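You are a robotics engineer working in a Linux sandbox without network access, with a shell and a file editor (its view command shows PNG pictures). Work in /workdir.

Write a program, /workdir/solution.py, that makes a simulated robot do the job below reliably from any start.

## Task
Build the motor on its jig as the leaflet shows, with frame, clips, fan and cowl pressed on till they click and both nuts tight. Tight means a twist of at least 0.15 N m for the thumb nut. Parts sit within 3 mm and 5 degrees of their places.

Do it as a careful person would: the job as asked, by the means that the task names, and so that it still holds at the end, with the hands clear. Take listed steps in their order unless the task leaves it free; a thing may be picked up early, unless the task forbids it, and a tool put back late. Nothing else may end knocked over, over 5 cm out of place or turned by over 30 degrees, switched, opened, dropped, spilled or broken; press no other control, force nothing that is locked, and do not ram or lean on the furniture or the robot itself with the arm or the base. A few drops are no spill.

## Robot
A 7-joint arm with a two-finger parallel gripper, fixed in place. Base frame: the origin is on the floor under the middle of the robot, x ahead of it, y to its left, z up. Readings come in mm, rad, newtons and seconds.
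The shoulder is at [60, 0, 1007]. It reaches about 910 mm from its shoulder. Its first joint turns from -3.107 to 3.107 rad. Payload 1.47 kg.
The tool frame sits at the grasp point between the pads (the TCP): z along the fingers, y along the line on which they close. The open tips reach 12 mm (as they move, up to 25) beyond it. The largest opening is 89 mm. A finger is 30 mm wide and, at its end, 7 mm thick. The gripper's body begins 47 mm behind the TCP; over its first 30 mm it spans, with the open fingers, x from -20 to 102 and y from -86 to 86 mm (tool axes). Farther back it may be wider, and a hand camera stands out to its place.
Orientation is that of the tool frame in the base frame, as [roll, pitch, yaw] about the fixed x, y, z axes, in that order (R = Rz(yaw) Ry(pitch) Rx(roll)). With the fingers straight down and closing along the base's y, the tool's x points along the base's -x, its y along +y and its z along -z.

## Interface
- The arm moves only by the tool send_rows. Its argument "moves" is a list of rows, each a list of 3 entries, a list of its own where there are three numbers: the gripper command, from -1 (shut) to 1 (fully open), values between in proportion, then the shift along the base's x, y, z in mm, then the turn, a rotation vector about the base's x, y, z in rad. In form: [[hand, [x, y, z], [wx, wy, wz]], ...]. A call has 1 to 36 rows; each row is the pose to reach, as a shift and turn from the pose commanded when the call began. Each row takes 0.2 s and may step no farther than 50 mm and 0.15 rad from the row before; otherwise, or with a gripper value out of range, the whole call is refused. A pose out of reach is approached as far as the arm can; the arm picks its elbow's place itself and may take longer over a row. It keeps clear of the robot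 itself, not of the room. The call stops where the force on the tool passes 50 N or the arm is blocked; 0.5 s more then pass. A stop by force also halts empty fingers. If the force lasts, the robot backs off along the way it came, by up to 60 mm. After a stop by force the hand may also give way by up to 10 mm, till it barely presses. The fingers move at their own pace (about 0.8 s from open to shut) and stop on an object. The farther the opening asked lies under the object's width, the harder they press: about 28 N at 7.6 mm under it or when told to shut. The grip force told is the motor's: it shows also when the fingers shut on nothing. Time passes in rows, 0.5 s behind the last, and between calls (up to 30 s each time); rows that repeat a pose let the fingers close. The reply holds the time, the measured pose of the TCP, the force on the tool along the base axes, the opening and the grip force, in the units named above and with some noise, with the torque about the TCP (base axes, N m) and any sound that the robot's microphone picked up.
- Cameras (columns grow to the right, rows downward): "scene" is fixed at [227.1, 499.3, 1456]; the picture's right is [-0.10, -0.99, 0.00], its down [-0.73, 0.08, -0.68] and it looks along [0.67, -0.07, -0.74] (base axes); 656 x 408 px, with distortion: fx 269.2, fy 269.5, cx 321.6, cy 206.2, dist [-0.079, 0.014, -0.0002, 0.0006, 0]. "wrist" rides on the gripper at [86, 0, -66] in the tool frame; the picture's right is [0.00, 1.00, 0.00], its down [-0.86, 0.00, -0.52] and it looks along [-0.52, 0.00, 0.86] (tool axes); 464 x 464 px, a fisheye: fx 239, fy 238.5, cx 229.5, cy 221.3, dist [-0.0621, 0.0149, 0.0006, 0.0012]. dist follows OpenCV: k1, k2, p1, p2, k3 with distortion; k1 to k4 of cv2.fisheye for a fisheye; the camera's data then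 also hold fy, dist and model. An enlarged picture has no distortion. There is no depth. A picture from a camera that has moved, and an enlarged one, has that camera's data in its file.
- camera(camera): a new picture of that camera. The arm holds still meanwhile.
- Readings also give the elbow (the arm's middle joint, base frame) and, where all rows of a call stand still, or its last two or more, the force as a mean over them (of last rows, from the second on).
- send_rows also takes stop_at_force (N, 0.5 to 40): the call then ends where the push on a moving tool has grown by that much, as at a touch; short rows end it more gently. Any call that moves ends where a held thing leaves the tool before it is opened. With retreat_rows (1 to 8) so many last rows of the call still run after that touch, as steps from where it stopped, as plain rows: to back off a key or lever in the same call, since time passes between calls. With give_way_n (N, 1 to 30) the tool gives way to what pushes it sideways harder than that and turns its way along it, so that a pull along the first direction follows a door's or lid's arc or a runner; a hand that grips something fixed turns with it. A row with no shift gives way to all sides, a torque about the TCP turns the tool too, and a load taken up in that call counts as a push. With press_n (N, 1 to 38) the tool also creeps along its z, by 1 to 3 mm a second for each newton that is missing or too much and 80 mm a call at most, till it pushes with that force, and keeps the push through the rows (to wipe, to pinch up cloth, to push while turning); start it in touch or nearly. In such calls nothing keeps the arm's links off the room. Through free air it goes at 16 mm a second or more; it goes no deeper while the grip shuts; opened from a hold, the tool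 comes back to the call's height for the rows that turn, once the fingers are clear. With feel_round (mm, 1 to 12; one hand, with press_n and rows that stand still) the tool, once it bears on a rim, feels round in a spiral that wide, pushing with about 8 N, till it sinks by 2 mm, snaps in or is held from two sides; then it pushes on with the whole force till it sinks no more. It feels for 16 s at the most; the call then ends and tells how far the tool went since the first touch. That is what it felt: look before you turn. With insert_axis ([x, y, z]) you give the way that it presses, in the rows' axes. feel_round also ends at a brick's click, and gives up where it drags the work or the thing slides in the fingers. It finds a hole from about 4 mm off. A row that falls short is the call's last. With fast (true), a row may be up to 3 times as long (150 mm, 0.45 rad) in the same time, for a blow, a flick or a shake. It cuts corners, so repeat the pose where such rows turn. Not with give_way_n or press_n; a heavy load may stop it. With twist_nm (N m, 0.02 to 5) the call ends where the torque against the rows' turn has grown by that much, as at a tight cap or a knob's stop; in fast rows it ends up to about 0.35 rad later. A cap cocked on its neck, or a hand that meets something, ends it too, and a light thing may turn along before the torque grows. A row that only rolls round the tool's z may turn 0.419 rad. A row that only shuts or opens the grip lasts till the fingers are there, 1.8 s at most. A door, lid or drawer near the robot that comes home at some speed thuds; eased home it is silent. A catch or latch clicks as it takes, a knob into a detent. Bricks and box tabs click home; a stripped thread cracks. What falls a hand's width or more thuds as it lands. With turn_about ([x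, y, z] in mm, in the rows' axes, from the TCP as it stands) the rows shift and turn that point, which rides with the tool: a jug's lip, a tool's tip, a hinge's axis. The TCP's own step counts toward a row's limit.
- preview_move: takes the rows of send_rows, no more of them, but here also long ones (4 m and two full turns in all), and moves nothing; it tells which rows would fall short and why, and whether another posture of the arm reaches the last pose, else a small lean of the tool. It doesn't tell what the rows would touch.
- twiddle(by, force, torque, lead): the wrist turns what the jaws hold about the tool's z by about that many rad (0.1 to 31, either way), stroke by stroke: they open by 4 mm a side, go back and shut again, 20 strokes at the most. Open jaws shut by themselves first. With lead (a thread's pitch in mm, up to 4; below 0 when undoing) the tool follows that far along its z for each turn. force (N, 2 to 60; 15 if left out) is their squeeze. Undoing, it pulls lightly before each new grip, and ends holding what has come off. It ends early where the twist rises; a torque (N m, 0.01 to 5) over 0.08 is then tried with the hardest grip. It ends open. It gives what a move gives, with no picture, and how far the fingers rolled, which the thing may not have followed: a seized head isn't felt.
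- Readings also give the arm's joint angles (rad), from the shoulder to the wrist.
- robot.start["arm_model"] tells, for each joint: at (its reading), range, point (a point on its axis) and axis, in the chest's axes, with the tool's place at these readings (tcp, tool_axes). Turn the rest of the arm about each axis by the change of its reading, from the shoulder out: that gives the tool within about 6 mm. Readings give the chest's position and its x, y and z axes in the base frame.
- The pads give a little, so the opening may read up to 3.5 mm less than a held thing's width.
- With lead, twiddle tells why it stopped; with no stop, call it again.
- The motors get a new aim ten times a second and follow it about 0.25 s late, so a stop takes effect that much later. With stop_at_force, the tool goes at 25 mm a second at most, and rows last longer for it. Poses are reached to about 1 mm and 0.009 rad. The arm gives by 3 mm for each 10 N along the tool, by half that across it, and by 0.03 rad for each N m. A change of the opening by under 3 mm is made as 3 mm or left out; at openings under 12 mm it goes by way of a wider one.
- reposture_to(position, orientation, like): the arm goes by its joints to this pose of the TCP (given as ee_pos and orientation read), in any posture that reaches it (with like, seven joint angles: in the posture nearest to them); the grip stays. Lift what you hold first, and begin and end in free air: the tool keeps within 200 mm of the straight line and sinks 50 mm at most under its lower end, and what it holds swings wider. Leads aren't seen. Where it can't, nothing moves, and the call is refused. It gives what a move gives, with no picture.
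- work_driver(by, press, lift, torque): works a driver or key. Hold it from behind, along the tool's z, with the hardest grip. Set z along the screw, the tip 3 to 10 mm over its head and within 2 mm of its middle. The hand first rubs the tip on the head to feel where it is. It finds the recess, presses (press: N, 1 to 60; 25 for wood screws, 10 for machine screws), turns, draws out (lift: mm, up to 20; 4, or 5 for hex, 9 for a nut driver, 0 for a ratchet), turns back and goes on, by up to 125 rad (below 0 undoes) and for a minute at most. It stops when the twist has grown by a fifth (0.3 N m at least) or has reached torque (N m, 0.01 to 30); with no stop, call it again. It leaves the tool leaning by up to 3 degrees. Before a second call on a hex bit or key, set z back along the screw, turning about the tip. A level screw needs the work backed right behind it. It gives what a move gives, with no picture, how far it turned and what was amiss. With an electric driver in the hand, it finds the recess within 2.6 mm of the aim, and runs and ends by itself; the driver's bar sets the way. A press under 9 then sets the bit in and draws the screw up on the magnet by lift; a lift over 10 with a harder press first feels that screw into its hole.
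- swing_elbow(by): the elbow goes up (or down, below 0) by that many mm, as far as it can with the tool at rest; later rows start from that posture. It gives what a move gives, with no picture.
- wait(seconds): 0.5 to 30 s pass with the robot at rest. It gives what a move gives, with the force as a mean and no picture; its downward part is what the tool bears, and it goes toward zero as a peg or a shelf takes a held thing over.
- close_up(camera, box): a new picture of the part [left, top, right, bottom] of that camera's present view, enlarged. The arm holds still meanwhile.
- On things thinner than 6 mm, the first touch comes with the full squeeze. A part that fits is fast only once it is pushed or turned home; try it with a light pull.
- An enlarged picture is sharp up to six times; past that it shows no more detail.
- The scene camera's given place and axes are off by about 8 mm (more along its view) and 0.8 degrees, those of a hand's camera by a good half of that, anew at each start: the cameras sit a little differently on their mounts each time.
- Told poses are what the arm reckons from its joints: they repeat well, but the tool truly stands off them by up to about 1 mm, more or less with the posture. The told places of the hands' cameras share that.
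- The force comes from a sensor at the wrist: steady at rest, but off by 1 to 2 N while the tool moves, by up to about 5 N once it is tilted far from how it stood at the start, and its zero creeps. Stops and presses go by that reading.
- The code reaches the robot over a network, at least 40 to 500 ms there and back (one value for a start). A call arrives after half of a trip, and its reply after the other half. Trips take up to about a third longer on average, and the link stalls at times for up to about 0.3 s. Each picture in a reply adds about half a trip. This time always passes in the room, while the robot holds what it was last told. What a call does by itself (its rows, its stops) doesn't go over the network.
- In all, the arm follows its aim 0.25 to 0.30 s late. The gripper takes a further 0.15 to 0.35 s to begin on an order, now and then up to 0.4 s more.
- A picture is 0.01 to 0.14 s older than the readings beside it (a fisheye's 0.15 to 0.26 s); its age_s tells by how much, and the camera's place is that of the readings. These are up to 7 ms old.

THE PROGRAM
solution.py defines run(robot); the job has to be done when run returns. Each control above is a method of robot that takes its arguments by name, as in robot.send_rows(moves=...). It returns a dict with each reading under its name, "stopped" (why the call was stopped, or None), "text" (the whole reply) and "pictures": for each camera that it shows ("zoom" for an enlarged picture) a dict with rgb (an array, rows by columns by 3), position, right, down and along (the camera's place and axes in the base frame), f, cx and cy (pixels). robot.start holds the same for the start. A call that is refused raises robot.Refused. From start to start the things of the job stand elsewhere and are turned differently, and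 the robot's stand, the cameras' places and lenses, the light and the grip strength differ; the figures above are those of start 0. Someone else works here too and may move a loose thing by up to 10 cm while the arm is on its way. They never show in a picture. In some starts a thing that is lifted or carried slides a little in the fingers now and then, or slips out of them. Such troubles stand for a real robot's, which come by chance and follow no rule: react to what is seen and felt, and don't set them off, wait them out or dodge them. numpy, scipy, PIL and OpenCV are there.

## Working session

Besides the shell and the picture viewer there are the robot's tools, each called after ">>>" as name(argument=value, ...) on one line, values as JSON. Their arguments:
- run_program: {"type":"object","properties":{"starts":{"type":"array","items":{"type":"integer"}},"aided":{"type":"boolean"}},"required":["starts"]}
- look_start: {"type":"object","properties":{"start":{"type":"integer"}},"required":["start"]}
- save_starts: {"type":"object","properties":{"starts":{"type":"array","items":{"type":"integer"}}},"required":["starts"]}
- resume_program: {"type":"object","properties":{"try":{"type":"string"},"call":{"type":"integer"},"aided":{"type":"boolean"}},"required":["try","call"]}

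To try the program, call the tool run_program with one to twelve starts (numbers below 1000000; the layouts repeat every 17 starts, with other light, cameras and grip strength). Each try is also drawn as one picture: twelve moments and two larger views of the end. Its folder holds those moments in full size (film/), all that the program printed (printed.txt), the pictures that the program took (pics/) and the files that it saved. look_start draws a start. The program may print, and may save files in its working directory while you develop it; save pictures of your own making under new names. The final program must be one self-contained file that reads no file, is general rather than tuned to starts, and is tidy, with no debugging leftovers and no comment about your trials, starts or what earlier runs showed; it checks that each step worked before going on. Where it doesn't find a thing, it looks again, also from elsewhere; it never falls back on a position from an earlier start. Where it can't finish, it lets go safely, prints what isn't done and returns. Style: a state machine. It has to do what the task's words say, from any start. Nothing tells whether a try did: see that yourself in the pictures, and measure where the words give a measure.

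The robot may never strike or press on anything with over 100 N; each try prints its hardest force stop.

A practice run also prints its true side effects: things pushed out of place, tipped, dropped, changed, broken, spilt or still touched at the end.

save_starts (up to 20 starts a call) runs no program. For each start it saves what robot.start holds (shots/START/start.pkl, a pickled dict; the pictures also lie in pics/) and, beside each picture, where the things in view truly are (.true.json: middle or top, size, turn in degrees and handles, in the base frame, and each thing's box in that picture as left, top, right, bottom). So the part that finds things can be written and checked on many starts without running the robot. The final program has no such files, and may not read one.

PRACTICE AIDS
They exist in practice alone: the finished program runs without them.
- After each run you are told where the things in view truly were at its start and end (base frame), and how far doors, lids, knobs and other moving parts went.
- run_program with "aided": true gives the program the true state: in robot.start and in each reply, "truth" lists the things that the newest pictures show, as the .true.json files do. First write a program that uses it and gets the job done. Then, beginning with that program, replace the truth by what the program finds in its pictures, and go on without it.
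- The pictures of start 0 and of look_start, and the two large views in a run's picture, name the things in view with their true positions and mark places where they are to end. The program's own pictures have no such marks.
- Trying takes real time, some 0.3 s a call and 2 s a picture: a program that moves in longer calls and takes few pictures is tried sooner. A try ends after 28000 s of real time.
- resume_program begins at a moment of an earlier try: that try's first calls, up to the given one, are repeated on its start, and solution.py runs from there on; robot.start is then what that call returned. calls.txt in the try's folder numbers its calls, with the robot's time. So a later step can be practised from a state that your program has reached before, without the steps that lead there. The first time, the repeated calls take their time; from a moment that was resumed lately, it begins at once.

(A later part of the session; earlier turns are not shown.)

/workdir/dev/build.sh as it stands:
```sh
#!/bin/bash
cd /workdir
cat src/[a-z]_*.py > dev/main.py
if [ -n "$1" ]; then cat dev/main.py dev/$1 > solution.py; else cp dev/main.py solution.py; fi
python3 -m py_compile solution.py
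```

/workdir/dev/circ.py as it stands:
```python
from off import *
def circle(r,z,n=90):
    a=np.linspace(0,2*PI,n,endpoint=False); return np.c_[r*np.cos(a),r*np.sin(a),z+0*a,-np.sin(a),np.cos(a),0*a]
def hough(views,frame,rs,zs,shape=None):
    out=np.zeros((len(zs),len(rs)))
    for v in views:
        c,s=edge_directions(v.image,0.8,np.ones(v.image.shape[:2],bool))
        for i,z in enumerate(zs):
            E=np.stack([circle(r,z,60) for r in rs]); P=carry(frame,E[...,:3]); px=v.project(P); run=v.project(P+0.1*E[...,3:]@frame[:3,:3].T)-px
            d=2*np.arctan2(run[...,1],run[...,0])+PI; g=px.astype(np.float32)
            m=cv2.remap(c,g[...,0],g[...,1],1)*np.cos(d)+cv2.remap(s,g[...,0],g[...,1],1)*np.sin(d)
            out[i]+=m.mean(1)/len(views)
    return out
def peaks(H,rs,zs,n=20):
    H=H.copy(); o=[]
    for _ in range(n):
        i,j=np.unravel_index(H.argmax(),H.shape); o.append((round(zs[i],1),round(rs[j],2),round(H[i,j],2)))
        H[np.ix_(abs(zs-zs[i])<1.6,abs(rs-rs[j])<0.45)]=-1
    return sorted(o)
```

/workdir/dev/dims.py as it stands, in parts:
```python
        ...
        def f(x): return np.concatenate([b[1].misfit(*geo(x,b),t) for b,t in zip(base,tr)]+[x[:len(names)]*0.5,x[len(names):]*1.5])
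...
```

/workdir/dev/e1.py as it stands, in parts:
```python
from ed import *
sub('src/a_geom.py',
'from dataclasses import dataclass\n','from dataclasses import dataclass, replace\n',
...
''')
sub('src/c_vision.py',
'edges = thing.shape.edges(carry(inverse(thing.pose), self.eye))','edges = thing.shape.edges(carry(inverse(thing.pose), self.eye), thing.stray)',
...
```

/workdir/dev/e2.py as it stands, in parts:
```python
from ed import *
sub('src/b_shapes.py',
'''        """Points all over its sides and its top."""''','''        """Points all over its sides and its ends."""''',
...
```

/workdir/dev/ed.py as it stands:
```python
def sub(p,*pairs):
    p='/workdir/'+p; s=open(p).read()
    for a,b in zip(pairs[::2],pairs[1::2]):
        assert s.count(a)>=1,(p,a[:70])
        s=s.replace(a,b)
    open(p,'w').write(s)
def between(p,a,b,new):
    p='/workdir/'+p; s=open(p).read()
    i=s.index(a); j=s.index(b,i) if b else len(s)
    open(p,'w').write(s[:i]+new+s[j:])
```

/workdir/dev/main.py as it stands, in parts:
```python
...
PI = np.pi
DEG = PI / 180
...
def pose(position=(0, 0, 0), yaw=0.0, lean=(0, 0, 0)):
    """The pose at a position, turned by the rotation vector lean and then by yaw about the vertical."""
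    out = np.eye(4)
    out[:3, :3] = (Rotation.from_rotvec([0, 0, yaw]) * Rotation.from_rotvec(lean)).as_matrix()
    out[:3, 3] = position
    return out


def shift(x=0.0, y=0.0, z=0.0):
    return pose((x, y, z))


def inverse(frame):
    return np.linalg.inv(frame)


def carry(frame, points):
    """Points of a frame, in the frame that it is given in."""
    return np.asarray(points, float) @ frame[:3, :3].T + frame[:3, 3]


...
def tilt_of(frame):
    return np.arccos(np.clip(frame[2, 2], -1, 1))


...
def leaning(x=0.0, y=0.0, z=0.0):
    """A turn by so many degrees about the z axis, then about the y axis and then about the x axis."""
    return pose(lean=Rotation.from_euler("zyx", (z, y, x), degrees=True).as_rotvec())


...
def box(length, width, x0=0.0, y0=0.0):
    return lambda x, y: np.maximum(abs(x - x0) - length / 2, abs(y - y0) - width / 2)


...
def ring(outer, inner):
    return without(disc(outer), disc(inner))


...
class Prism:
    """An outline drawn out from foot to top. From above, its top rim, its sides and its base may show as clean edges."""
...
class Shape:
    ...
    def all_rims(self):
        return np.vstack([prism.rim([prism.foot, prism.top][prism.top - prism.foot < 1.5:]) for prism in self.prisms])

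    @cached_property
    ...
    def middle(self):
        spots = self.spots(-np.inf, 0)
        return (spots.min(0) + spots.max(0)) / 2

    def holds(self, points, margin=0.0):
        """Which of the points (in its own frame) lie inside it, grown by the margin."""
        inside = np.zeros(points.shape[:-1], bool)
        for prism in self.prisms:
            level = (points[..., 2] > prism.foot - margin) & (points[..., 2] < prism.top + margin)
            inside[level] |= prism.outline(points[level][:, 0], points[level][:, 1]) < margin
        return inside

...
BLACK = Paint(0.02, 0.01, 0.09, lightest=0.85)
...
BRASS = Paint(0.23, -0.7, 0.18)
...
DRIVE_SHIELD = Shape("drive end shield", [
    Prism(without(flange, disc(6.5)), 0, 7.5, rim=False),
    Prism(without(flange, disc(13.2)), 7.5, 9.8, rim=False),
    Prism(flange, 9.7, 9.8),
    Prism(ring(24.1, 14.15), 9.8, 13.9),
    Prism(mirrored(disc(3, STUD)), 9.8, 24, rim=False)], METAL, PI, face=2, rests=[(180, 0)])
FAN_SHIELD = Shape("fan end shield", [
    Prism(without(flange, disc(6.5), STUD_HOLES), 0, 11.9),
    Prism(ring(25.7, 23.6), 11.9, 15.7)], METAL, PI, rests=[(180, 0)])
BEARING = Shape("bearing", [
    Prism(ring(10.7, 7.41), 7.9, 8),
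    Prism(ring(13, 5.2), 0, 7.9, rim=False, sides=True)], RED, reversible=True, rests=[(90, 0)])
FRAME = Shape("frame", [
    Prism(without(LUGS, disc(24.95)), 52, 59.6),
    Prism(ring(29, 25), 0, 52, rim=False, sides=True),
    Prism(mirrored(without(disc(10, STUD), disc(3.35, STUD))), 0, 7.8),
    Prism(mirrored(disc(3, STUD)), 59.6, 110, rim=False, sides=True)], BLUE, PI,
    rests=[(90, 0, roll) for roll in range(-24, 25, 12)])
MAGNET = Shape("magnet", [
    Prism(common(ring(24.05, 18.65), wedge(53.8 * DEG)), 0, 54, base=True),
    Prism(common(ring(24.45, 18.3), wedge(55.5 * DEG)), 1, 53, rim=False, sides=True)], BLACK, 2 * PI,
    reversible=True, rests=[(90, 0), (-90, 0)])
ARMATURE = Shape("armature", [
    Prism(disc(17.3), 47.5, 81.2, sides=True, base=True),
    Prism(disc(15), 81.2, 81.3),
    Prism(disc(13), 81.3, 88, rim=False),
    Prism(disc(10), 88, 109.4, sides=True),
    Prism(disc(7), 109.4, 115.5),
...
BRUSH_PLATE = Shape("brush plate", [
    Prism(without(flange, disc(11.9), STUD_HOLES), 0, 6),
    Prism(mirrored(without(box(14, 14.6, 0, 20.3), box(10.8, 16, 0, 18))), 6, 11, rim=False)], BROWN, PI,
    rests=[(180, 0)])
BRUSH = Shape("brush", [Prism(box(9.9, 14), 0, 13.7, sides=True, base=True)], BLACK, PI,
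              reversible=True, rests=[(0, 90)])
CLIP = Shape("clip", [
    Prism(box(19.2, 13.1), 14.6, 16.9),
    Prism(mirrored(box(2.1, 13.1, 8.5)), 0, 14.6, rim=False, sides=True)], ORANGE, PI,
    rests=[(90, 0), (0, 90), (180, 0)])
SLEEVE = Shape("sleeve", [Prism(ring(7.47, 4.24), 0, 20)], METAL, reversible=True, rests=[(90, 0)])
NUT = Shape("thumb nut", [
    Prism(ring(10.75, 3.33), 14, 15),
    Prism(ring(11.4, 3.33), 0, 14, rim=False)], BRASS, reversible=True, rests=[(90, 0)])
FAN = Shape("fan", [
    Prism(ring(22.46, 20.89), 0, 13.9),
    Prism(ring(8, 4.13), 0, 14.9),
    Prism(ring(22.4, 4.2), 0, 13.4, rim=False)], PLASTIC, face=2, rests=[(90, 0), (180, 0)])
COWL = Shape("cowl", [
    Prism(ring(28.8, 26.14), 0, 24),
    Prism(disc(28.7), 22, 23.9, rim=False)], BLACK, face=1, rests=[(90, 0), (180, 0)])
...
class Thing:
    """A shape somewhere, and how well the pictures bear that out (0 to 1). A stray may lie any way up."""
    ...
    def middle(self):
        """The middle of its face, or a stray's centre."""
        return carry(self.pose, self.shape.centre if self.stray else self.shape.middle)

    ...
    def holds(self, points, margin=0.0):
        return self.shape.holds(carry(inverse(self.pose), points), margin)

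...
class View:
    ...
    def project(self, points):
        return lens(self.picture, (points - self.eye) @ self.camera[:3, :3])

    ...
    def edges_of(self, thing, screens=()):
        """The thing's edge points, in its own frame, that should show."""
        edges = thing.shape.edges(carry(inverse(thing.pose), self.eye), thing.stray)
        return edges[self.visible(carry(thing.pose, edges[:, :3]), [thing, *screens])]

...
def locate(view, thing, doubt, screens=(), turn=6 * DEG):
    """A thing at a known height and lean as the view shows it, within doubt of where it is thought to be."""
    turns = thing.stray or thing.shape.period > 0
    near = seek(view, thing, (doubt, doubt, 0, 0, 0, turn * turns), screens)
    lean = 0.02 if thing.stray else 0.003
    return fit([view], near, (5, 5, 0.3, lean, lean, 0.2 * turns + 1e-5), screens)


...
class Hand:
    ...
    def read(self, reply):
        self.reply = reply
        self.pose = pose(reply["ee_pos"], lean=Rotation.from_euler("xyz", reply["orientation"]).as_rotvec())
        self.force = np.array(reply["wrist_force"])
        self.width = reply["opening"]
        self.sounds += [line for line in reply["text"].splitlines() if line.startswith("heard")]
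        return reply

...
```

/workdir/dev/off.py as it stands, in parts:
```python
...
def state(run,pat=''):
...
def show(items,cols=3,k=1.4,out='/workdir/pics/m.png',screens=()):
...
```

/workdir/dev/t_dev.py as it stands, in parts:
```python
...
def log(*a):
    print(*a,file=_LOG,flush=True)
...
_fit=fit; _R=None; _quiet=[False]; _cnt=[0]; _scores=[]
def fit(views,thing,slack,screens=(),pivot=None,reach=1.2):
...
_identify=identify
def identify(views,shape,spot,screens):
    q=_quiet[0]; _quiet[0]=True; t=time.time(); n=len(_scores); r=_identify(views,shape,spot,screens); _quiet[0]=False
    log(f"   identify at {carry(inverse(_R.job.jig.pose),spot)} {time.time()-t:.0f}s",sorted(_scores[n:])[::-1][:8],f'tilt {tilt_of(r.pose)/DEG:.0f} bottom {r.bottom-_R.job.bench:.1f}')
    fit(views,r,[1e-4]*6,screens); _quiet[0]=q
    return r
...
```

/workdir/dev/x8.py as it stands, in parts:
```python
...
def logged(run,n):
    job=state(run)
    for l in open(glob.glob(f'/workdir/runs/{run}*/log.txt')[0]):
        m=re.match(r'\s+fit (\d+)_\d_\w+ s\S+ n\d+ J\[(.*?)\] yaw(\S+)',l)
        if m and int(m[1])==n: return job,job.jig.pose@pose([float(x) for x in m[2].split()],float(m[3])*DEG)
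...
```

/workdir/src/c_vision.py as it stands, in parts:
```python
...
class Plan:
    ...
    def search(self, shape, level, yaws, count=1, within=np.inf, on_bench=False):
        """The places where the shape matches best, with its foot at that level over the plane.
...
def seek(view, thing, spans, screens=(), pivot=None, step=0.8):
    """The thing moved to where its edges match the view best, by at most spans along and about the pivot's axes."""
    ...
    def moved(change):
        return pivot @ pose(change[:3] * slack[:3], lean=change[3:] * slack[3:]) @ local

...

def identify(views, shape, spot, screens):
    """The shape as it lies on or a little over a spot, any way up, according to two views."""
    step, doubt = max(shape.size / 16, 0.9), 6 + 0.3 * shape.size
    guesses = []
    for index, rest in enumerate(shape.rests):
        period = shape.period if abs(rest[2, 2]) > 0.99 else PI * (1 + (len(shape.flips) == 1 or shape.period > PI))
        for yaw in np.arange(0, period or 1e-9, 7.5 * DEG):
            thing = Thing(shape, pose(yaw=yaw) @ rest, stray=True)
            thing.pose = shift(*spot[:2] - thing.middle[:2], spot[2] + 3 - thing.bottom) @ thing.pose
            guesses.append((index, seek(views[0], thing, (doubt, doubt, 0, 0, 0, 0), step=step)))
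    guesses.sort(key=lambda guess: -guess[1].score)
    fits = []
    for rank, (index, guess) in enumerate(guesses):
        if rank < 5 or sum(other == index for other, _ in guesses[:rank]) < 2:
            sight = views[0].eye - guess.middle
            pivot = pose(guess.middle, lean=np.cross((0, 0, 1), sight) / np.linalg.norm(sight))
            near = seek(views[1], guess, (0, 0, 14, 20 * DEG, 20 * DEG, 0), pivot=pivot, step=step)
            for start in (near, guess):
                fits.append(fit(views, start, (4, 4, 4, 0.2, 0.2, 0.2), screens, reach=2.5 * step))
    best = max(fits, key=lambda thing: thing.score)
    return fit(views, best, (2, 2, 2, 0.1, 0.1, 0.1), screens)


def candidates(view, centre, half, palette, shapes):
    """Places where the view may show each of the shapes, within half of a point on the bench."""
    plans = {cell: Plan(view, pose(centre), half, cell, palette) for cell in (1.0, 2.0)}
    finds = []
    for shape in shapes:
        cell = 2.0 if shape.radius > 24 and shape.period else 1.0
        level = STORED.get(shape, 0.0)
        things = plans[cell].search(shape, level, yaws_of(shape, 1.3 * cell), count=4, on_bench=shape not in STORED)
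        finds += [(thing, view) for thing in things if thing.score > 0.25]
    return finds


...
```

View /workdir/pics/m.png

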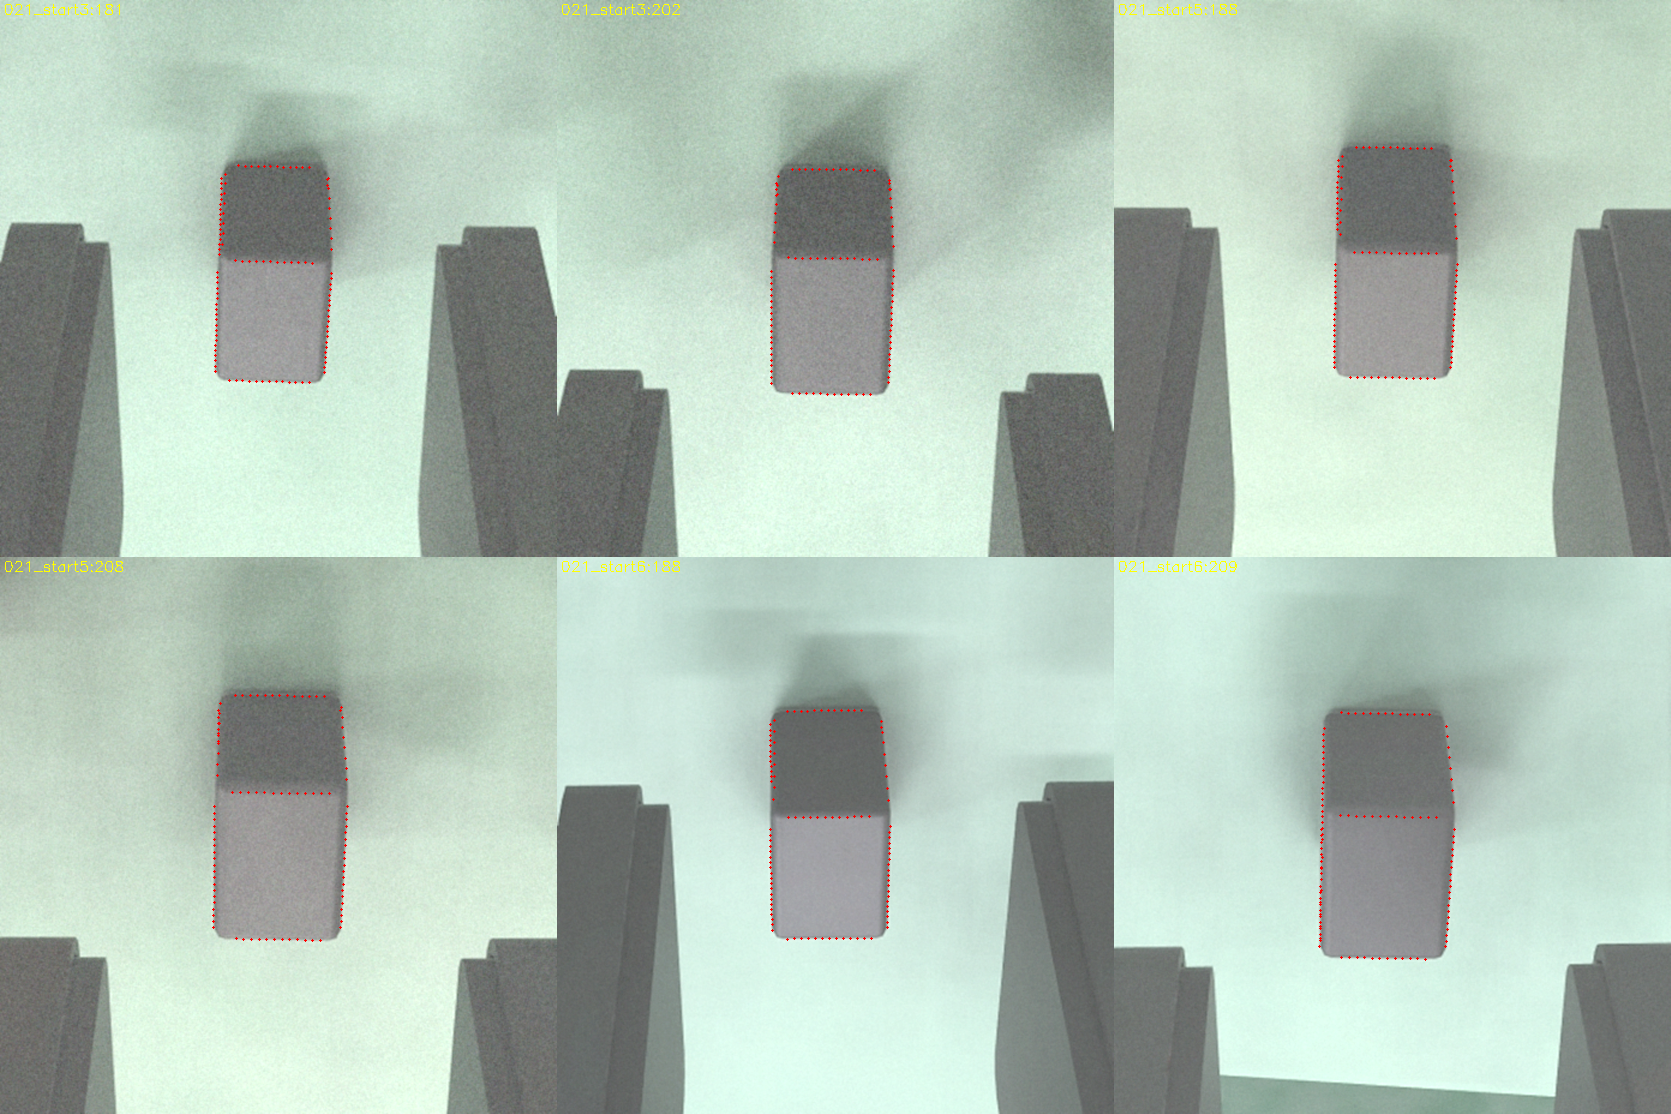

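```bash
cd /workdir/dev && python3 - <<'E'
from ed import *
sub('src/b_shapes.py' if 'BRUSH = ' in open('/workdir/src/b_shapes.py').read() else 'src/a_geom.py',
'''Prism(box(9.9, 14), 0, 13.7, sides=True, base=True)], BLACK, PI,
              reversible=True, rests=[(0, 90)])''','''Prism(box(9.8, 14.5), 0, 13.5, sides=True, base=True)], BLACK, PI,
              reversible=True, rests=[(90, 0), (0, 90)])''',
'''    Prism(ring(11.4, 3.33), 0, 14, rim=False)], BRASS, reversible=True, rests=[(90, 0)])''',
'''    Prism(ring(11.4, 3.33), 5, 14, rim=False),
    Prism(ring(7.1, 3.6), 0, 5, rim=False)], BRASS, rests=[(90, 0), (180, 0)])''')
E
./build.sh t_dev.py >/dev/null; cat > x9.py <<'E'
from dims import *
import main
main._quiet[0]=True
class R: pass
its=[]
for run,n,sp in (('023_start9',211,(197.8,-17.5)),):
    job=state(run); vs=[V(run,n-2),V(run,n)]
    t=main._identify(vs,NUT,carry(job.jig.pose,(*sp,-34)),[]); print(t.score,tilt_of(t.pose)/DEG,t.bottom-job.bench)
    P=pose(t.pose[:3,3])@leaning(180); P[2,3]=job.bench+15
    v3=V(run,213)
    t=Thing(NUT,P,stray=True); t=main._fit(vs+[v3],t,(2,2,.2,.003,.003,1e-5)); print(t.score)
    its+=[(v,[t]) for v in vs+[v3]]
    rs=np.arange(2.5,13,0.1); zs=np.arange(-1,16,0.25)
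    print(peaks(hough(vs+[v3],t.pose,rs,zs),rs,zs,12))
show(its,3,1.3)
E
ls ../runs/023_start9/views | sed -n 40,70p | tr '\n' ' '; python3 x9.py
```

```text
0165.pkl 0167.pkl 0169.pkl 0171.pkl 0173.pkl 0179.pkl 0185.pkl 0190.pkl 0196.pkl 0207.pkl 0209.pkl 0211.pkl 0213.pkl 0217.pkl 0223.pkl 0234.pkl 0236.pkl 0238.pkl 0240.pkl 0248.pkl 0256.pkl 0258.pkl 0260.pkl 0262.pkl 0270.pkl 0276.pkl 0280.pkl 0286.pkl 0294.pkl 0295.pkl 0301.pkl Traceback (most recent call last):
  File "/workdir/dev/x9.py", line 3, in <module>
    main._quiet[0]=True
    ^^^^^^^^^^^
AttributeError: module 'main' has no attribute '_quiet'
```

View /workdir/pics/m.png

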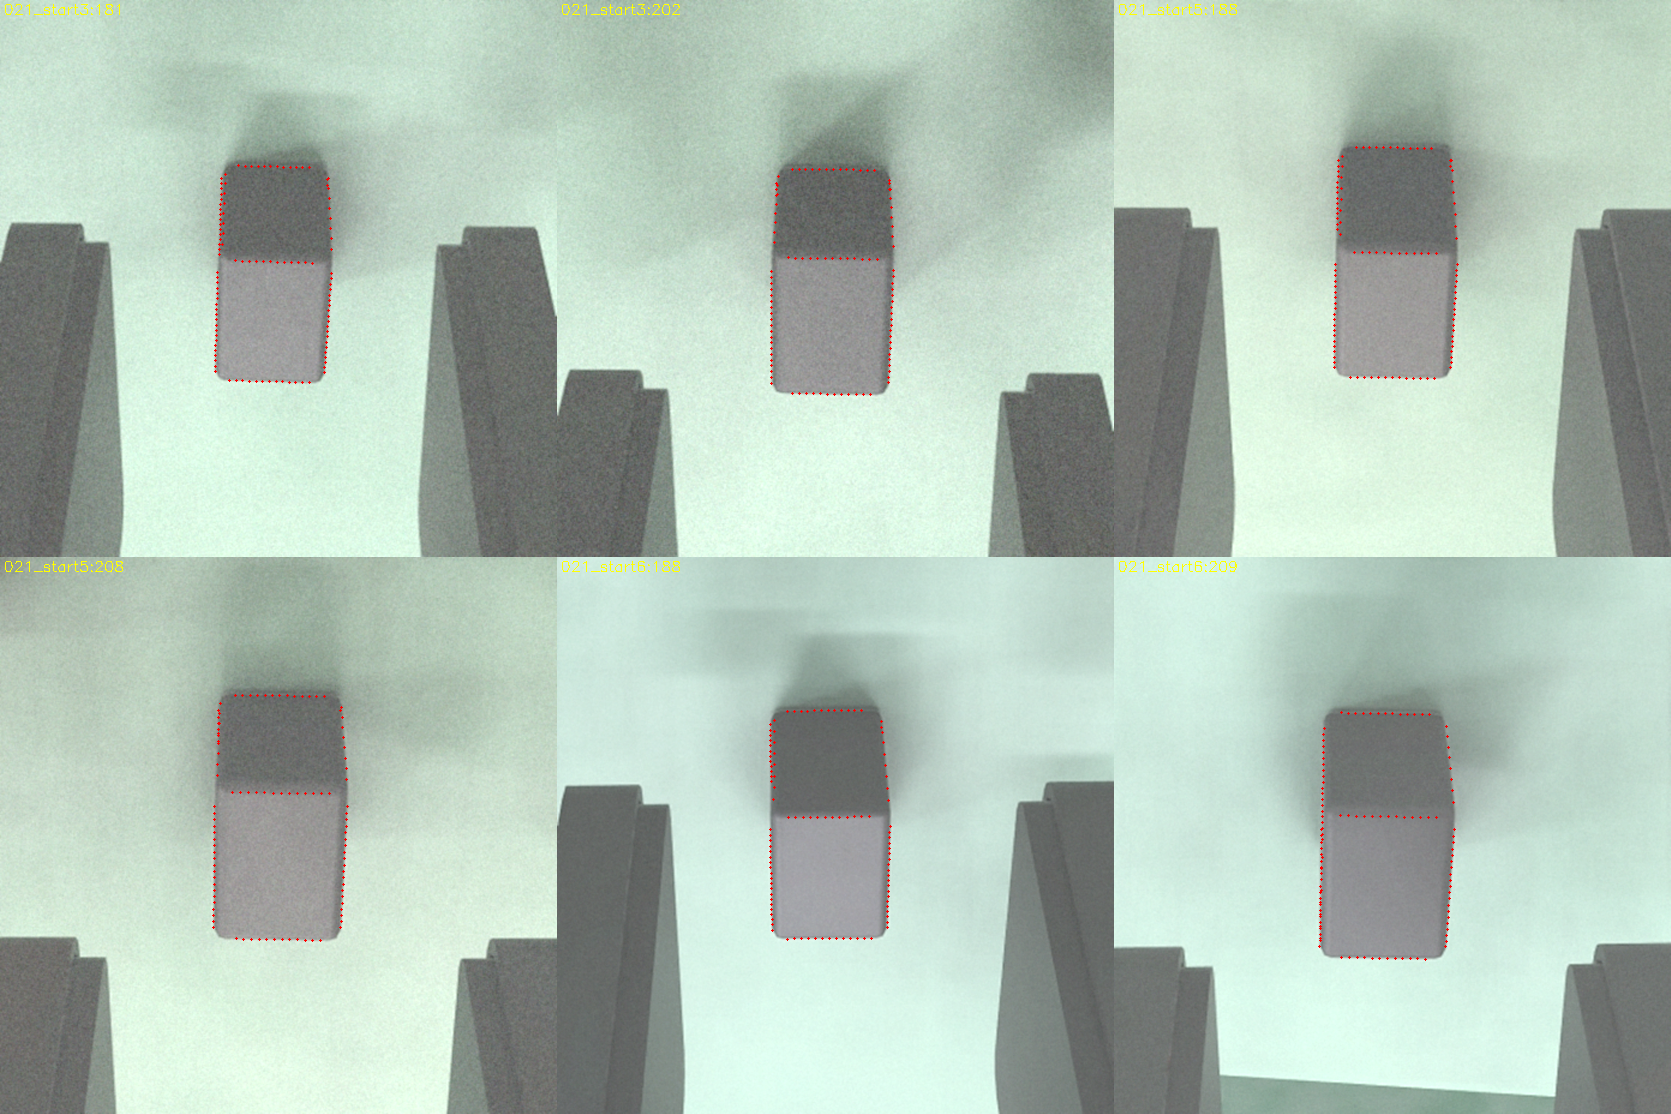

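```bash
cd /workdir/dev && sed -i '/_quiet/d; s/main\._identify/identify/; s/main\._fit/fit/' x9.py && python3 x9.py && python3 -c "
import cv2; im=cv2.imread('/workdir/pics/m.png'); print(im.shape)"
```

```text
0.5183057448880234 1.798289023601513 -4.373376485962581
0.31209692675817996
[(np.float64(-0.5), np.float64(3.0), np.float64(0.56)), (np.float64(-0.2), np.float64(3.5), np.float64(0.67)), (np.float64(0.5), np.float64(4.0), np.float64(0.73)), (np.float64(1.2), np.float64(3.0), np.float64(0.74)), (np.float64(1.5), np.float64(3.5), np.float64(0.86)), (np.float64(2.2), np.float64(4.0), np.float64(0.6)), (np.float64(2.8), np.float64(11.0), np.float64(0.56)), (np.float64(3.2), np.float64(11.5), np.float64(0.56)), (np.float64(3.8), np.float64(10.4), np.float64(0.61)), (np.float64(4.5), np.float64(10.9), np.float64(0.63)), (np.float64(5.0), np.float64(11.4), np.float64(0.69)), (np.float64(5.0), np.float64(11.9), np.float64(0.56))]
(603, 1809, 3)
```

View /workdir/pics/m.png

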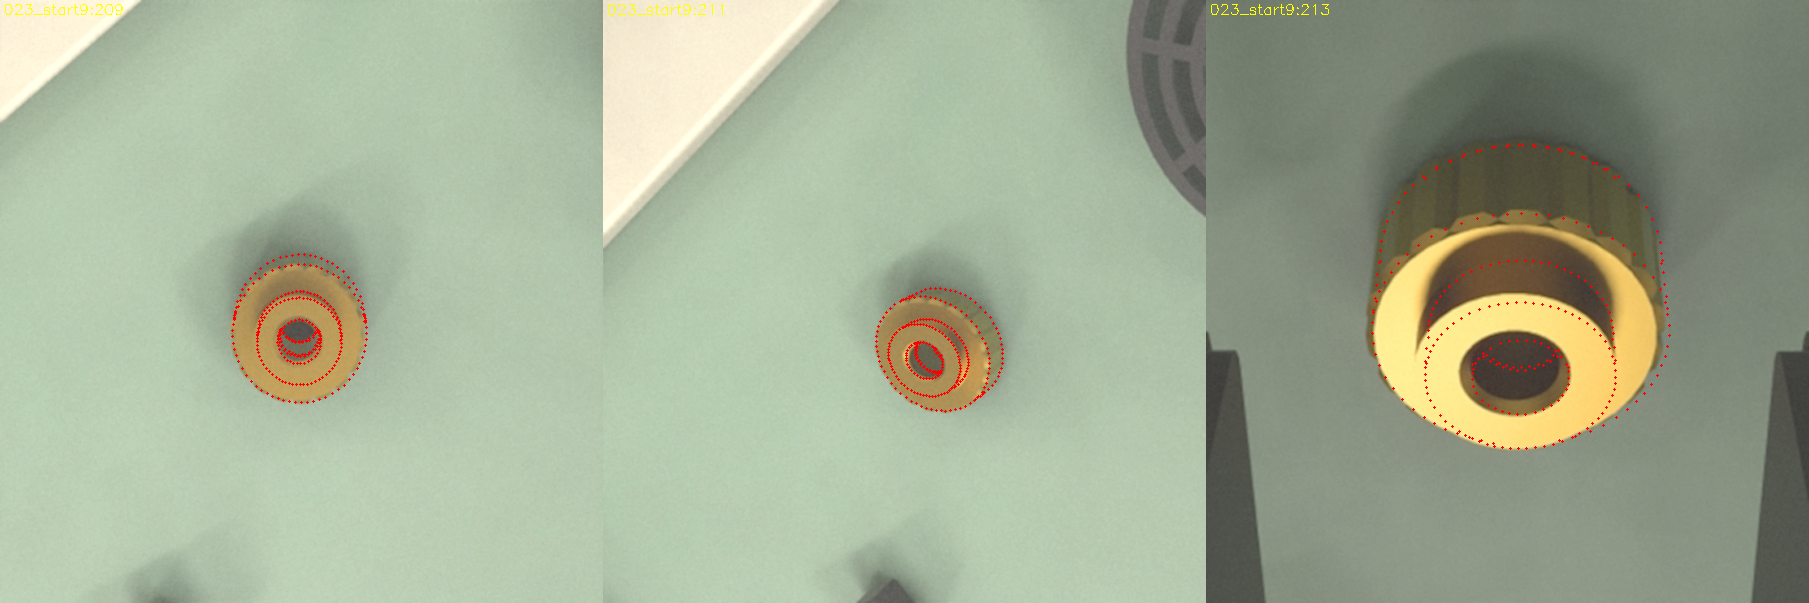

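```bash
cd /workdir/dev && F=$(grep -l "^NUT = " ../src/*.py | xargs basename) && python3 - <<E
from ed import *
sub('src/$F',
'''    Prism(ring(11.4, 3.33), 5, 14, rim=False),
    Prism(ring(7.1, 3.6), 0, 5, rim=False)], BRASS, rests=[(90, 0), (180, 0)])''',
'''    Prism(ring(11.4, 3.33), 7.5, 14, rim=False),
    Prism(ring(7.3, 4.0), 0, 7, rim=False)], BRASS, rests=[(90, 0), (180, 0)])''')
between('src/c_vision.py','def identify(','def candidates(','''def identify(views, shape, spot, screens):
    """The shape as it lies on or a little over a spot, any way up, according to two views."""
    step, doubt = max(shape.size / 16, 0.9), 6 + 0.3 * shape.size
    guesses = []
    for index, rest in enumerate(shape.rests):
        period = shape.period if abs(rest[2, 2]) > 0.99 else PI * (1 + (len(shape.flips) == 1 or shape.period > PI))
        for yaw in np.arange(0, period or 1e-9, 7.5 * DEG):
            thing = Thing(shape, pose(yaw=yaw) @ rest, stray=True)
            thing.pose = shift(*spot[:2] - thing.middle[:2], spot[2] - thing.bottom) @ thing.pose
            guesses.append((index, seek(views[0], thing, (doubt, doubt, 0, 0, 0, 0), step=step)))
    guesses.sort(key=lambda guess: -guess[1].score)
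    fits = []
    for rank, (index, guess) in enumerate(guesses):
        if rank < 6 or sum(other == index for other, _ in guesses[:rank]) < 2:
            sight = views[0].eye - guess.middle
            pivot = pose(guess.middle, lean=np.cross((0, 0, 1), sight) / np.linalg.norm(sight))
            propped = seek(views[1], guess, (0, 0, 14, 20 * DEG, 20 * DEG, 0), pivot=pivot, step=step)
            fits += [fit(views, guess, (4, 4, 0.5, 0.05, 0.05, 0.2), screens, reach=2.5 * step),
                     fit(views, propped, (4, 4, 4, 0.2, 0.2, 0.2), screens, reach=2.5 * step)]

    def judged(thing):
        """Scores each view by itself, as they differ a little, and doubts what floats over the spot or is sunk in."""
        shown = np.mean([fit([view], thing, (0.5, 0.5, 0.2, 0.01, 0.01, 0.01), screens).score for view in views])
        return thing.moved(thing.pose, shown * np.interp(thing.bottom - spot[2], (-8, -1.5, 1.5, 4), (0.4, 1, 1, 0.85)))

    fits.sort(key=lambda thing: -thing.score)
    return max(map(judged, fits[:10]), key=lambda thing: thing.score)


''')
E
./build.sh t_dev.py >/dev/null; cat > x10.py <<'E'
from dims import *
import re,main
sh={'clip':CLIP,'brush':BRUSH,'sleeve':SLEEVE,'magnet':MAGNET,'thumbnut':NUT,'frame':FRAME,'armature':ARMATURE,'bearing':BEARING,'brushpla':BRUSH_PLATE,'fan':FAN,'cowl':COWL,'driveend':DRIVE_SHIELD,'fanendsh':FAN_SHIELD}
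its=[]
for run in sys.argv[2:]:
    job=state(run); L=open(glob.glob(f'/workdir/runs/{run}*/log.txt')[0]).read()
    for m in re.finditer(r'identify at \[(.*?)\].*\n\s+fit (\d+)_\d_(\w+) s(\S+)',L):
        n=int(m[2])
        if not re.search(sys.argv[1],m[3]): continue
        ns=sorted(int(f[-8:-4]) for f in glob.glob(f'/workdir/runs/{run}*/views/*')); vs=[V(run,ns[ns.index(n)-1]),V(run,n)]
        t0=time.time(); t=identify(vs,sh[m[3]],carry(job.jig.pose,[float(x) for x in m[1].split()]),[])
        up=t.pose[2,:3]
        extra=''
        if t.shape is BRUSH:
            c=shift(*BRUSH.centre); o=t.moved(t.pose@c@leaning(90)@inverse(c))
            extra='swapped %.2f'%np.mean([fit([v],o,(.5,.5,.2,.01,.01,.01)).score for v in vs])
        print(run,n,m[3],'old',m[4],'new %.2f'%t.score,'up',up,'bottom %.1f'%(t.bottom-job.bench),'%.1fs'%(time.time()-t0),extra)
        if t.score>0.35: its+=[(vs[1],[t])]
show(its[:15],5,0.8)
E
python3 x10.py . 023_start1 023_start9
```

```text
023_start1 82 clip old 0.62 new 0.67 up [-0.01 -0.04 -1.  ] bottom -0.2 2.1s 
023_start1 133 clip old 0.73 new 0.82 up [-1.   -0.01  0.02] bottom -1.0 2.2s 
023_start1 192 brush old 0.72 new 0.86 up [-1.    0.1   0.02] bottom -0.2 1.4s swapped 0.61
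023_start1 321 brush old 0.26 new 0.27 up [-0.    1.   -0.01] bottom -0.2 1.3s swapped 0.20
023_start1 325 brush old 0.32 new 0.33 up [-0.09  1.    0.  ] bottom -0.4 1.3s swapped 0.19
023_start1 329 brush old 0.27 new 0.27 up [0.09 0.99 0.05] bottom -0.7 1.3s swapped 0.17
023_start1 337 brush old 0.26 new 0.35 up [ 0.01  1.   -0.  ] bottom -0.1 1.3s swapped 0.19
023_start1 341 brush old 0.58 new 0.33 up [0.01 1.   0.03] bottom -0.3 1.5s swapped 0.27
023_start1 361 brush old 0.73 new 0.92 up [-0.01 -0.01  1.  ] bottom 0.4 1.3s swapped 0.70
023_start9 61 sleeve old 0.76 new 0.78 up [ 0.01 -0.03  1.  ] bottom -0.6 1.3s 
023_start9 91 clip old 0.84 new 0.86 up [-1.    0.01 -0.01] bottom -0.8 2.3s 
023_start9 153 magnet old 0.41 new 0.52 up [-0.09 -1.    0.01] bottom -0.8 2.5s 
023_start9 157 magnet old 0.22 new 0.22 up [-0.04 -0.11  0.99] bottom -0.8 2.8s 
023_start9 161 magnet old 0.12 new 0.19 up [0.02 0.17 0.99] bottom -1.0 2.9s 
023_start9 171 magnet old 0.50 new 0.51 up [-0.1  -0.99 -0.  ] bottom -0.2 2.5s 
023_start9 211 thumbnut old 0.53 new 0.44 up [0.01 0.03 1.  ] bottom -1.3 2.0s 
023_start9 238 sleeve old 0.54 new 0.69 up [ 0.    1.   -0.04] bottom -0.8 1.4s 
023_start9 260 sleeve old 0.69 new 0.76 up [-0.    1.   -0.03] bottom -0.8 1.5s 
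023_start9 318 brush old 0.71 new 0.65 up [-1.   -0.01 -0.01] bottom -0.2 1.3s swapped 0.71
023_start9 341 brush old 0.77 new 0.98 up [-0.   -0.01  1.  ] bottom -0.7 1.5s swapped 0.59
023_start9 370 magnet old 0.42 new 0.52 up [-0.09 -1.    0.02] bottom -0.6 2.7s 
023_start9 374 magnet old 0.21 new 0.20 up [0.07 0.08 0.99] bottom -1.8 3.0s 
023_start9 378 magnet old 0.18 new 0.18 up [-0.12  0.05  0.99] bottom -1.8 2.9s 
023_start9 384 magnet old 0.25 new 0.18 up [0.04 0.98 0.22] bottom -5.3 2.7s 
023_start9 390 magnet old 0.22 new 0.22 up [-0.12 -0.99 -0.05] bottom -1.0 2.5s 
023_start9 400 magnet old 0.49 new 0.56 up [-0.09 -1.    0.02] bottom -1.2 2.6s 
023_start9 404 magnet old 0.21 new 0.18 up [ 0.02 -1.    0.07] bottom -0.8 2.8s 
```

View /workdir/pics/m.png

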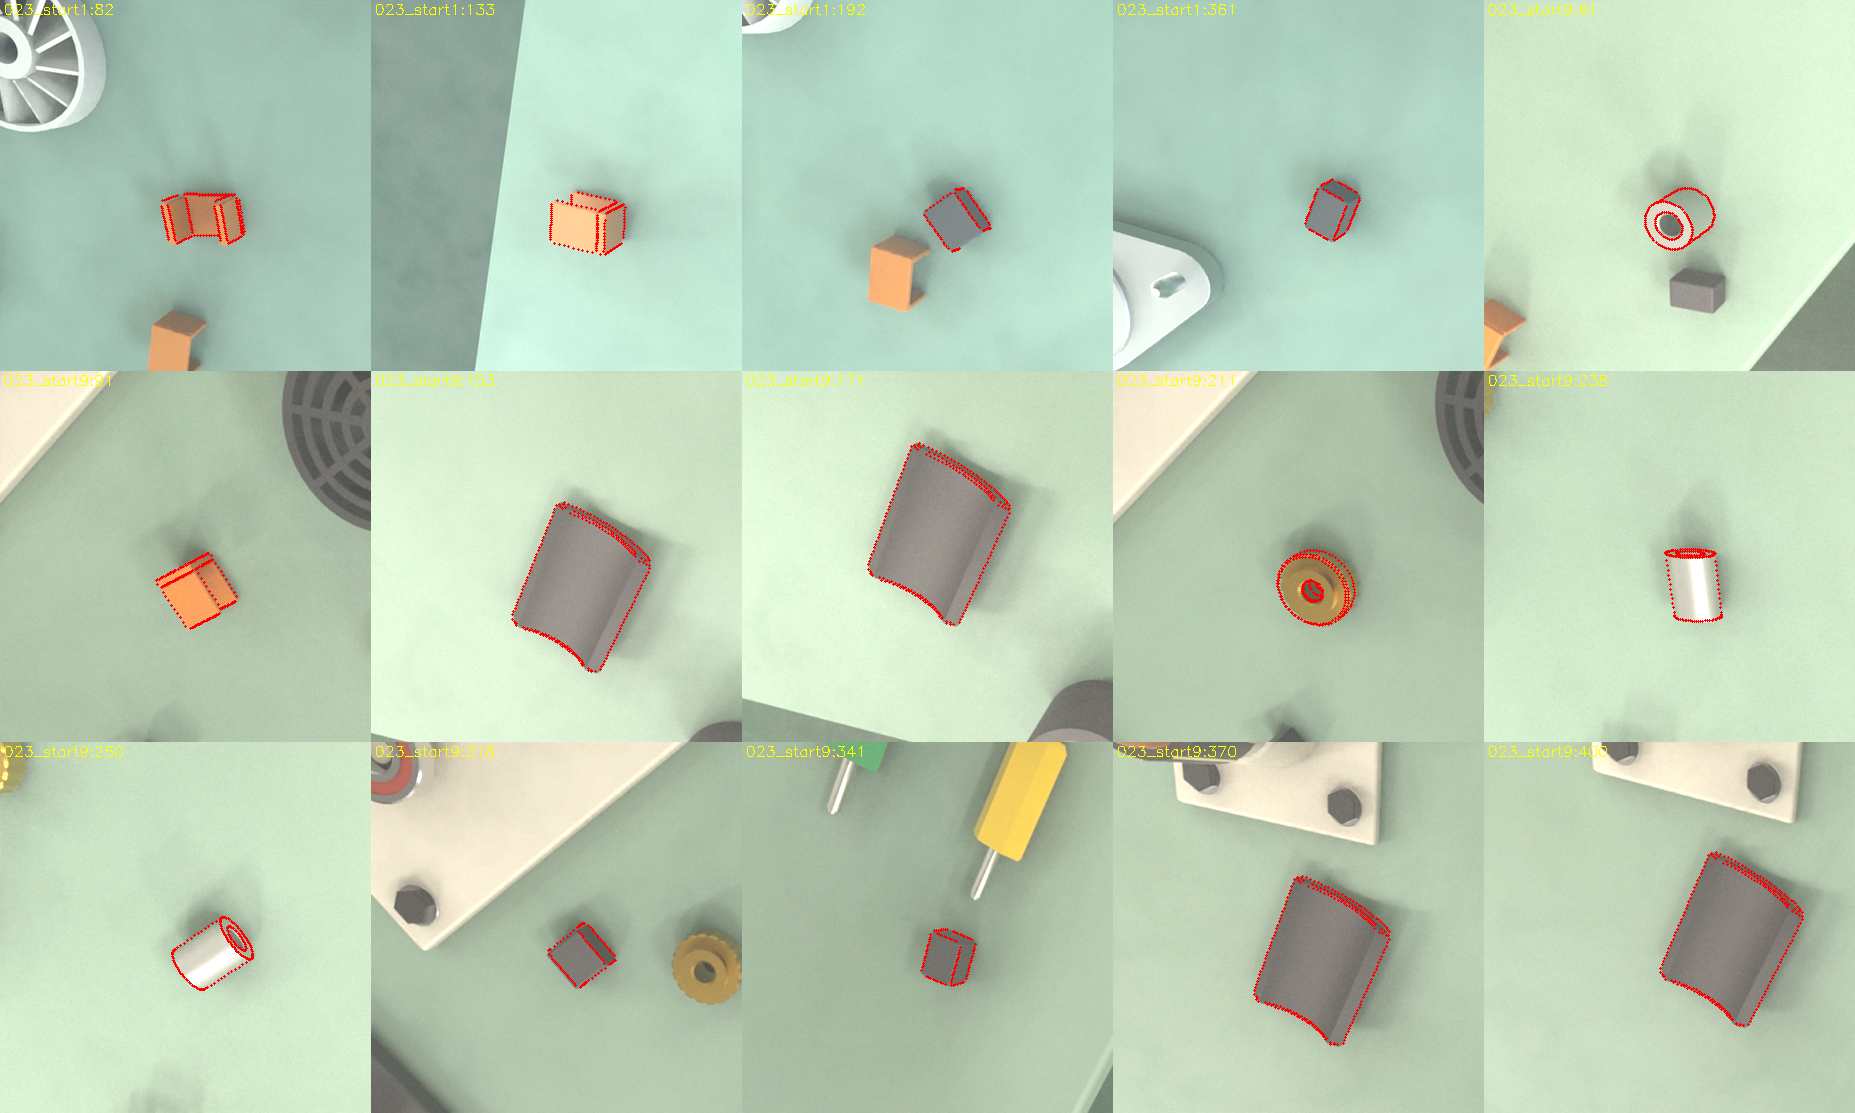

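```bash
cd /workdir/dev && F=$(grep -l "^NUT = " ../src/*.py | xargs basename) && G=$(grep -l "^class Shape" ../src/*.py | xargs basename) && python3 - <<E
from ed import *
sub('src/$G',
'''        return np.vstack([prism.rim([prism.foot, prism.top][prism.top - prism.foot < 1.5:]) for prism in self.prisms])
''','''        """Its level edges, save those that another prism covers or nearly repeats."""
        rims = []
        for prism, up in product(self.prisms, (1, -1)):
            rim = prism.rim([prism.top if up > 0 else prism.foot])
            inward = np.c_[-rim[:, 4], rim[:, 3], np.full(len(rim), up)]
            keep = ~self.holds(rim[:, :3] + 0.6 * inward)
            for other, edges in rims:
                if len(edges) and abs(edges[0, 2] - rim[0, 2]) < 1.5:
                    keep &= abs(other.outline(rim[:, 0], rim[:, 1])) > 1.5
            rims.append((prism, rim[keep]))
        return np.vstack([edges for _, edges in rims])
''')
between('src/c_vision.py','    guesses = []\n    for index, rest','    def judged','''    guesses = []
    for rest in shape.rests:
        period = shape.period if abs(rest[2, 2]) > 0.99 else PI * (1 + (len(shape.flips) == 1 or shape.period > PI))
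        tries = []
        for yaw in np.arange(0, period or 1e-9, 7.5 * DEG):
            thing = Thing(shape, pose(yaw=yaw) @ rest, stray=True)
            thing.pose = shift(*spot[:2] - thing.middle[:2], spot[2] - thing.bottom) @ thing.pose
            tries.append(seek(views[0], thing, (doubt, doubt, 0, 0, 0, 0), step=step))
        scores = np.array([thing.score for thing in tries])
        peaks = np.flatnonzero(scores >= maximum_filter1d(scores, 5, mode="wrap"))
        guesses += sorted((tries[index] for index in peaks), key=lambda thing: -thing.score)[:4]
    fits = []
    for guess in sorted(guesses, key=lambda thing: -thing.score)[:12]:
        sight = views[0].eye - guess.middle
        pivot = pose(guess.middle, lean=np.cross((0, 0, 1), sight) / np.linalg.norm(sight))
        propped = seek(views[1], guess, (0, 0, 14, 20 * DEG, 20 * DEG, 0), pivot=pivot, step=step)
        fits += [fit(views, guess, (4, 4, 0.5, 0.05, 0.05, 0.2), screens, reach=2.5 * step),
                 fit(views, propped, (4, 4, 4, 0.2, 0.2, 0.2), screens, reach=2.5 * step)]

''')
E
./build.sh t_dev.py >/dev/null; python3 x10.py . 023_start1 023_start9
```

```text
023_start1 82 clip old 0.62 new 0.73 up [ 0.   -0.02 -1.  ] bottom 0.1 2.2s 
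023_start1 133 clip old 0.73 new 0.76 up [-1.   -0.01  0.01] bottom -0.2 2.2s 
023_start1 192 brush old 0.72 new 0.86 up [-1.    0.1   0.02] bottom -0.2 1.5s swapped 0.61
023_start1 321 brush old 0.26 new 0.36 up [0.01 0.05 1.  ] bottom -0.3 1.3s swapped 0.32
023_start1 325 brush old 0.32 new 0.26 up [0.01 0.92 0.4 ] bottom 0.5 1.3s swapped 0.22
023_start1 329 brush old 0.27 new 0.33 up [-0.46  0.89  0.  ] bottom -2.4 1.5s swapped 0.15
023_start1 337 brush old 0.26 new 0.35 up [ 0.01  1.   -0.  ] bottom -0.1 1.2s swapped 0.19
023_start1 341 brush old 0.58 new 0.41 up [-0.  1. -0.] bottom 0.1 1.4s swapped 0.23
023_start1 361 brush old 0.73 new 0.92 up [-0.01 -0.01  1.  ] bottom 0.4 1.5s swapped 0.70
023_start9 61 sleeve old 0.76 new 0.79 up [ 0.01 -0.03  1.  ] bottom -0.6 0.9s 
023_start9 91 clip old 0.84 new 0.80 up [-1.    0.01 -0.  ] bottom -1.0 2.2s 
023_start9 153 magnet old 0.41 new 0.70 up [-0.11 -0.99 -0.  ] bottom -0.7 2.5s 
023_start9 157 magnet old 0.22 new 0.23 up [0.   0.03 1.  ] bottom -0.3 2.4s 
023_start9 161 magnet old 0.12 new 0.20 up [-0.05  0.15  0.99] bottom -1.3 2.4s 
023_start9 171 magnet old 0.50 new 0.69 up [-0.1  -0.99 -0.  ] bottom -0.2 2.4s 
023_start9 211 thumbnut old 0.53 new 0.51 up [-0.07 -0.04 -1.  ] bottom -0.1 1.4s 
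023_start9 238 sleeve old 0.54 new 0.70 up [ 0.    1.   -0.04] bottom -0.8 0.6s 
023_start9 260 sleeve old 0.69 new 0.75 up [ 0.    1.   -0.03] bottom -0.8 0.8s 
023_start9 318 brush old 0.71 new 0.65 up [-1.   -0.01 -0.01] bottom -0.2 1.0s swapped 0.70
023_start9 341 brush old 0.77 new 0.98 up [-0.01 -0.01  1.  ] bottom -0.8 1.6s swapped 0.60
023_start9 370 magnet old 0.42 new 0.72 up [-0.12 -0.99 -0.01] bottom -0.1 2.3s 
023_start9 374 magnet old 0.21 new 0.22 up [-0.11 -0.89 -0.44] bottom -2.9 2.3s 
023_start9 378 magnet old 0.18 new 0.21 up [ 0.03 -0.09  1.  ] bottom -0.5 2.2s 
023_start9 384 magnet old 0.25 new 0.38 up [-0.12 -0.97  0.19] bottom -0.2 2.2s 
023_start9 390 magnet old 0.22 new 0.27 up [-0.05 -1.   -0.07] bottom -1.6 2.3s 
023_start9 400 magnet old 0.49 new 0.72 up [-0.09 -1.   -0.01] bottom -0.6 2.1s 
023_start9 404 magnet old 0.21 new 0.23 up [-0.02  0.05  1.  ] bottom -0.7 2.2s 
```

```bash
cd /workdir/dev && cat > x11.py <<'E'
from dims import *
run='023_start9'; job=state(run); its=[]
vs=[V(run,316),V(run,318)]; v3=V(run,320)
t=identify(vs,BRUSH,carry(job.jig.pose,(162.86,9.08,-34)),[])
c=shift(*BRUSH.centre); o=t.moved(t.pose@c@leaning(90)@inverse(c))
for h in (t,o):
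    fs=[fit([v],h,(.5,.5,.2,.01,.01,.01)) for v in vs]+[locate(v3,h,6)]
    print([round(f.score,2) for f in fs]); its+=[(v,[f]) for v,f in zip(vs+[v3],fs)]
ims=[]
for v,(f,) in its:
    k=4 if v is not v3 else 2.2
    im=cv2.resize(v.picture['rgb'][...,::-1],None,fx=k,fy=k,interpolation=cv2.INTER_CUBIC)
    for p in v.project(carry(f.pose,v.edges_of(f)[:,:3])): cv2.circle(im,(int((p[0]+.5)*k),int((p[1]+.5)*k)),1,(0,0,255),-1)
    m=(v.project(f.middle)*k).astype(int); ims.append(im[m[1]-230:m[1]+230,m[0]-230:m[0]+230])
cv2.imwrite('/workdir/pics/m.png',np.vstack([np.hstack(ims[:3]),np.hstack(ims[3:])]))
E
python3 x11.py
```

```text
[0.67, 0.64, 0.67]
[0.63, 0.77, 0.71]
```

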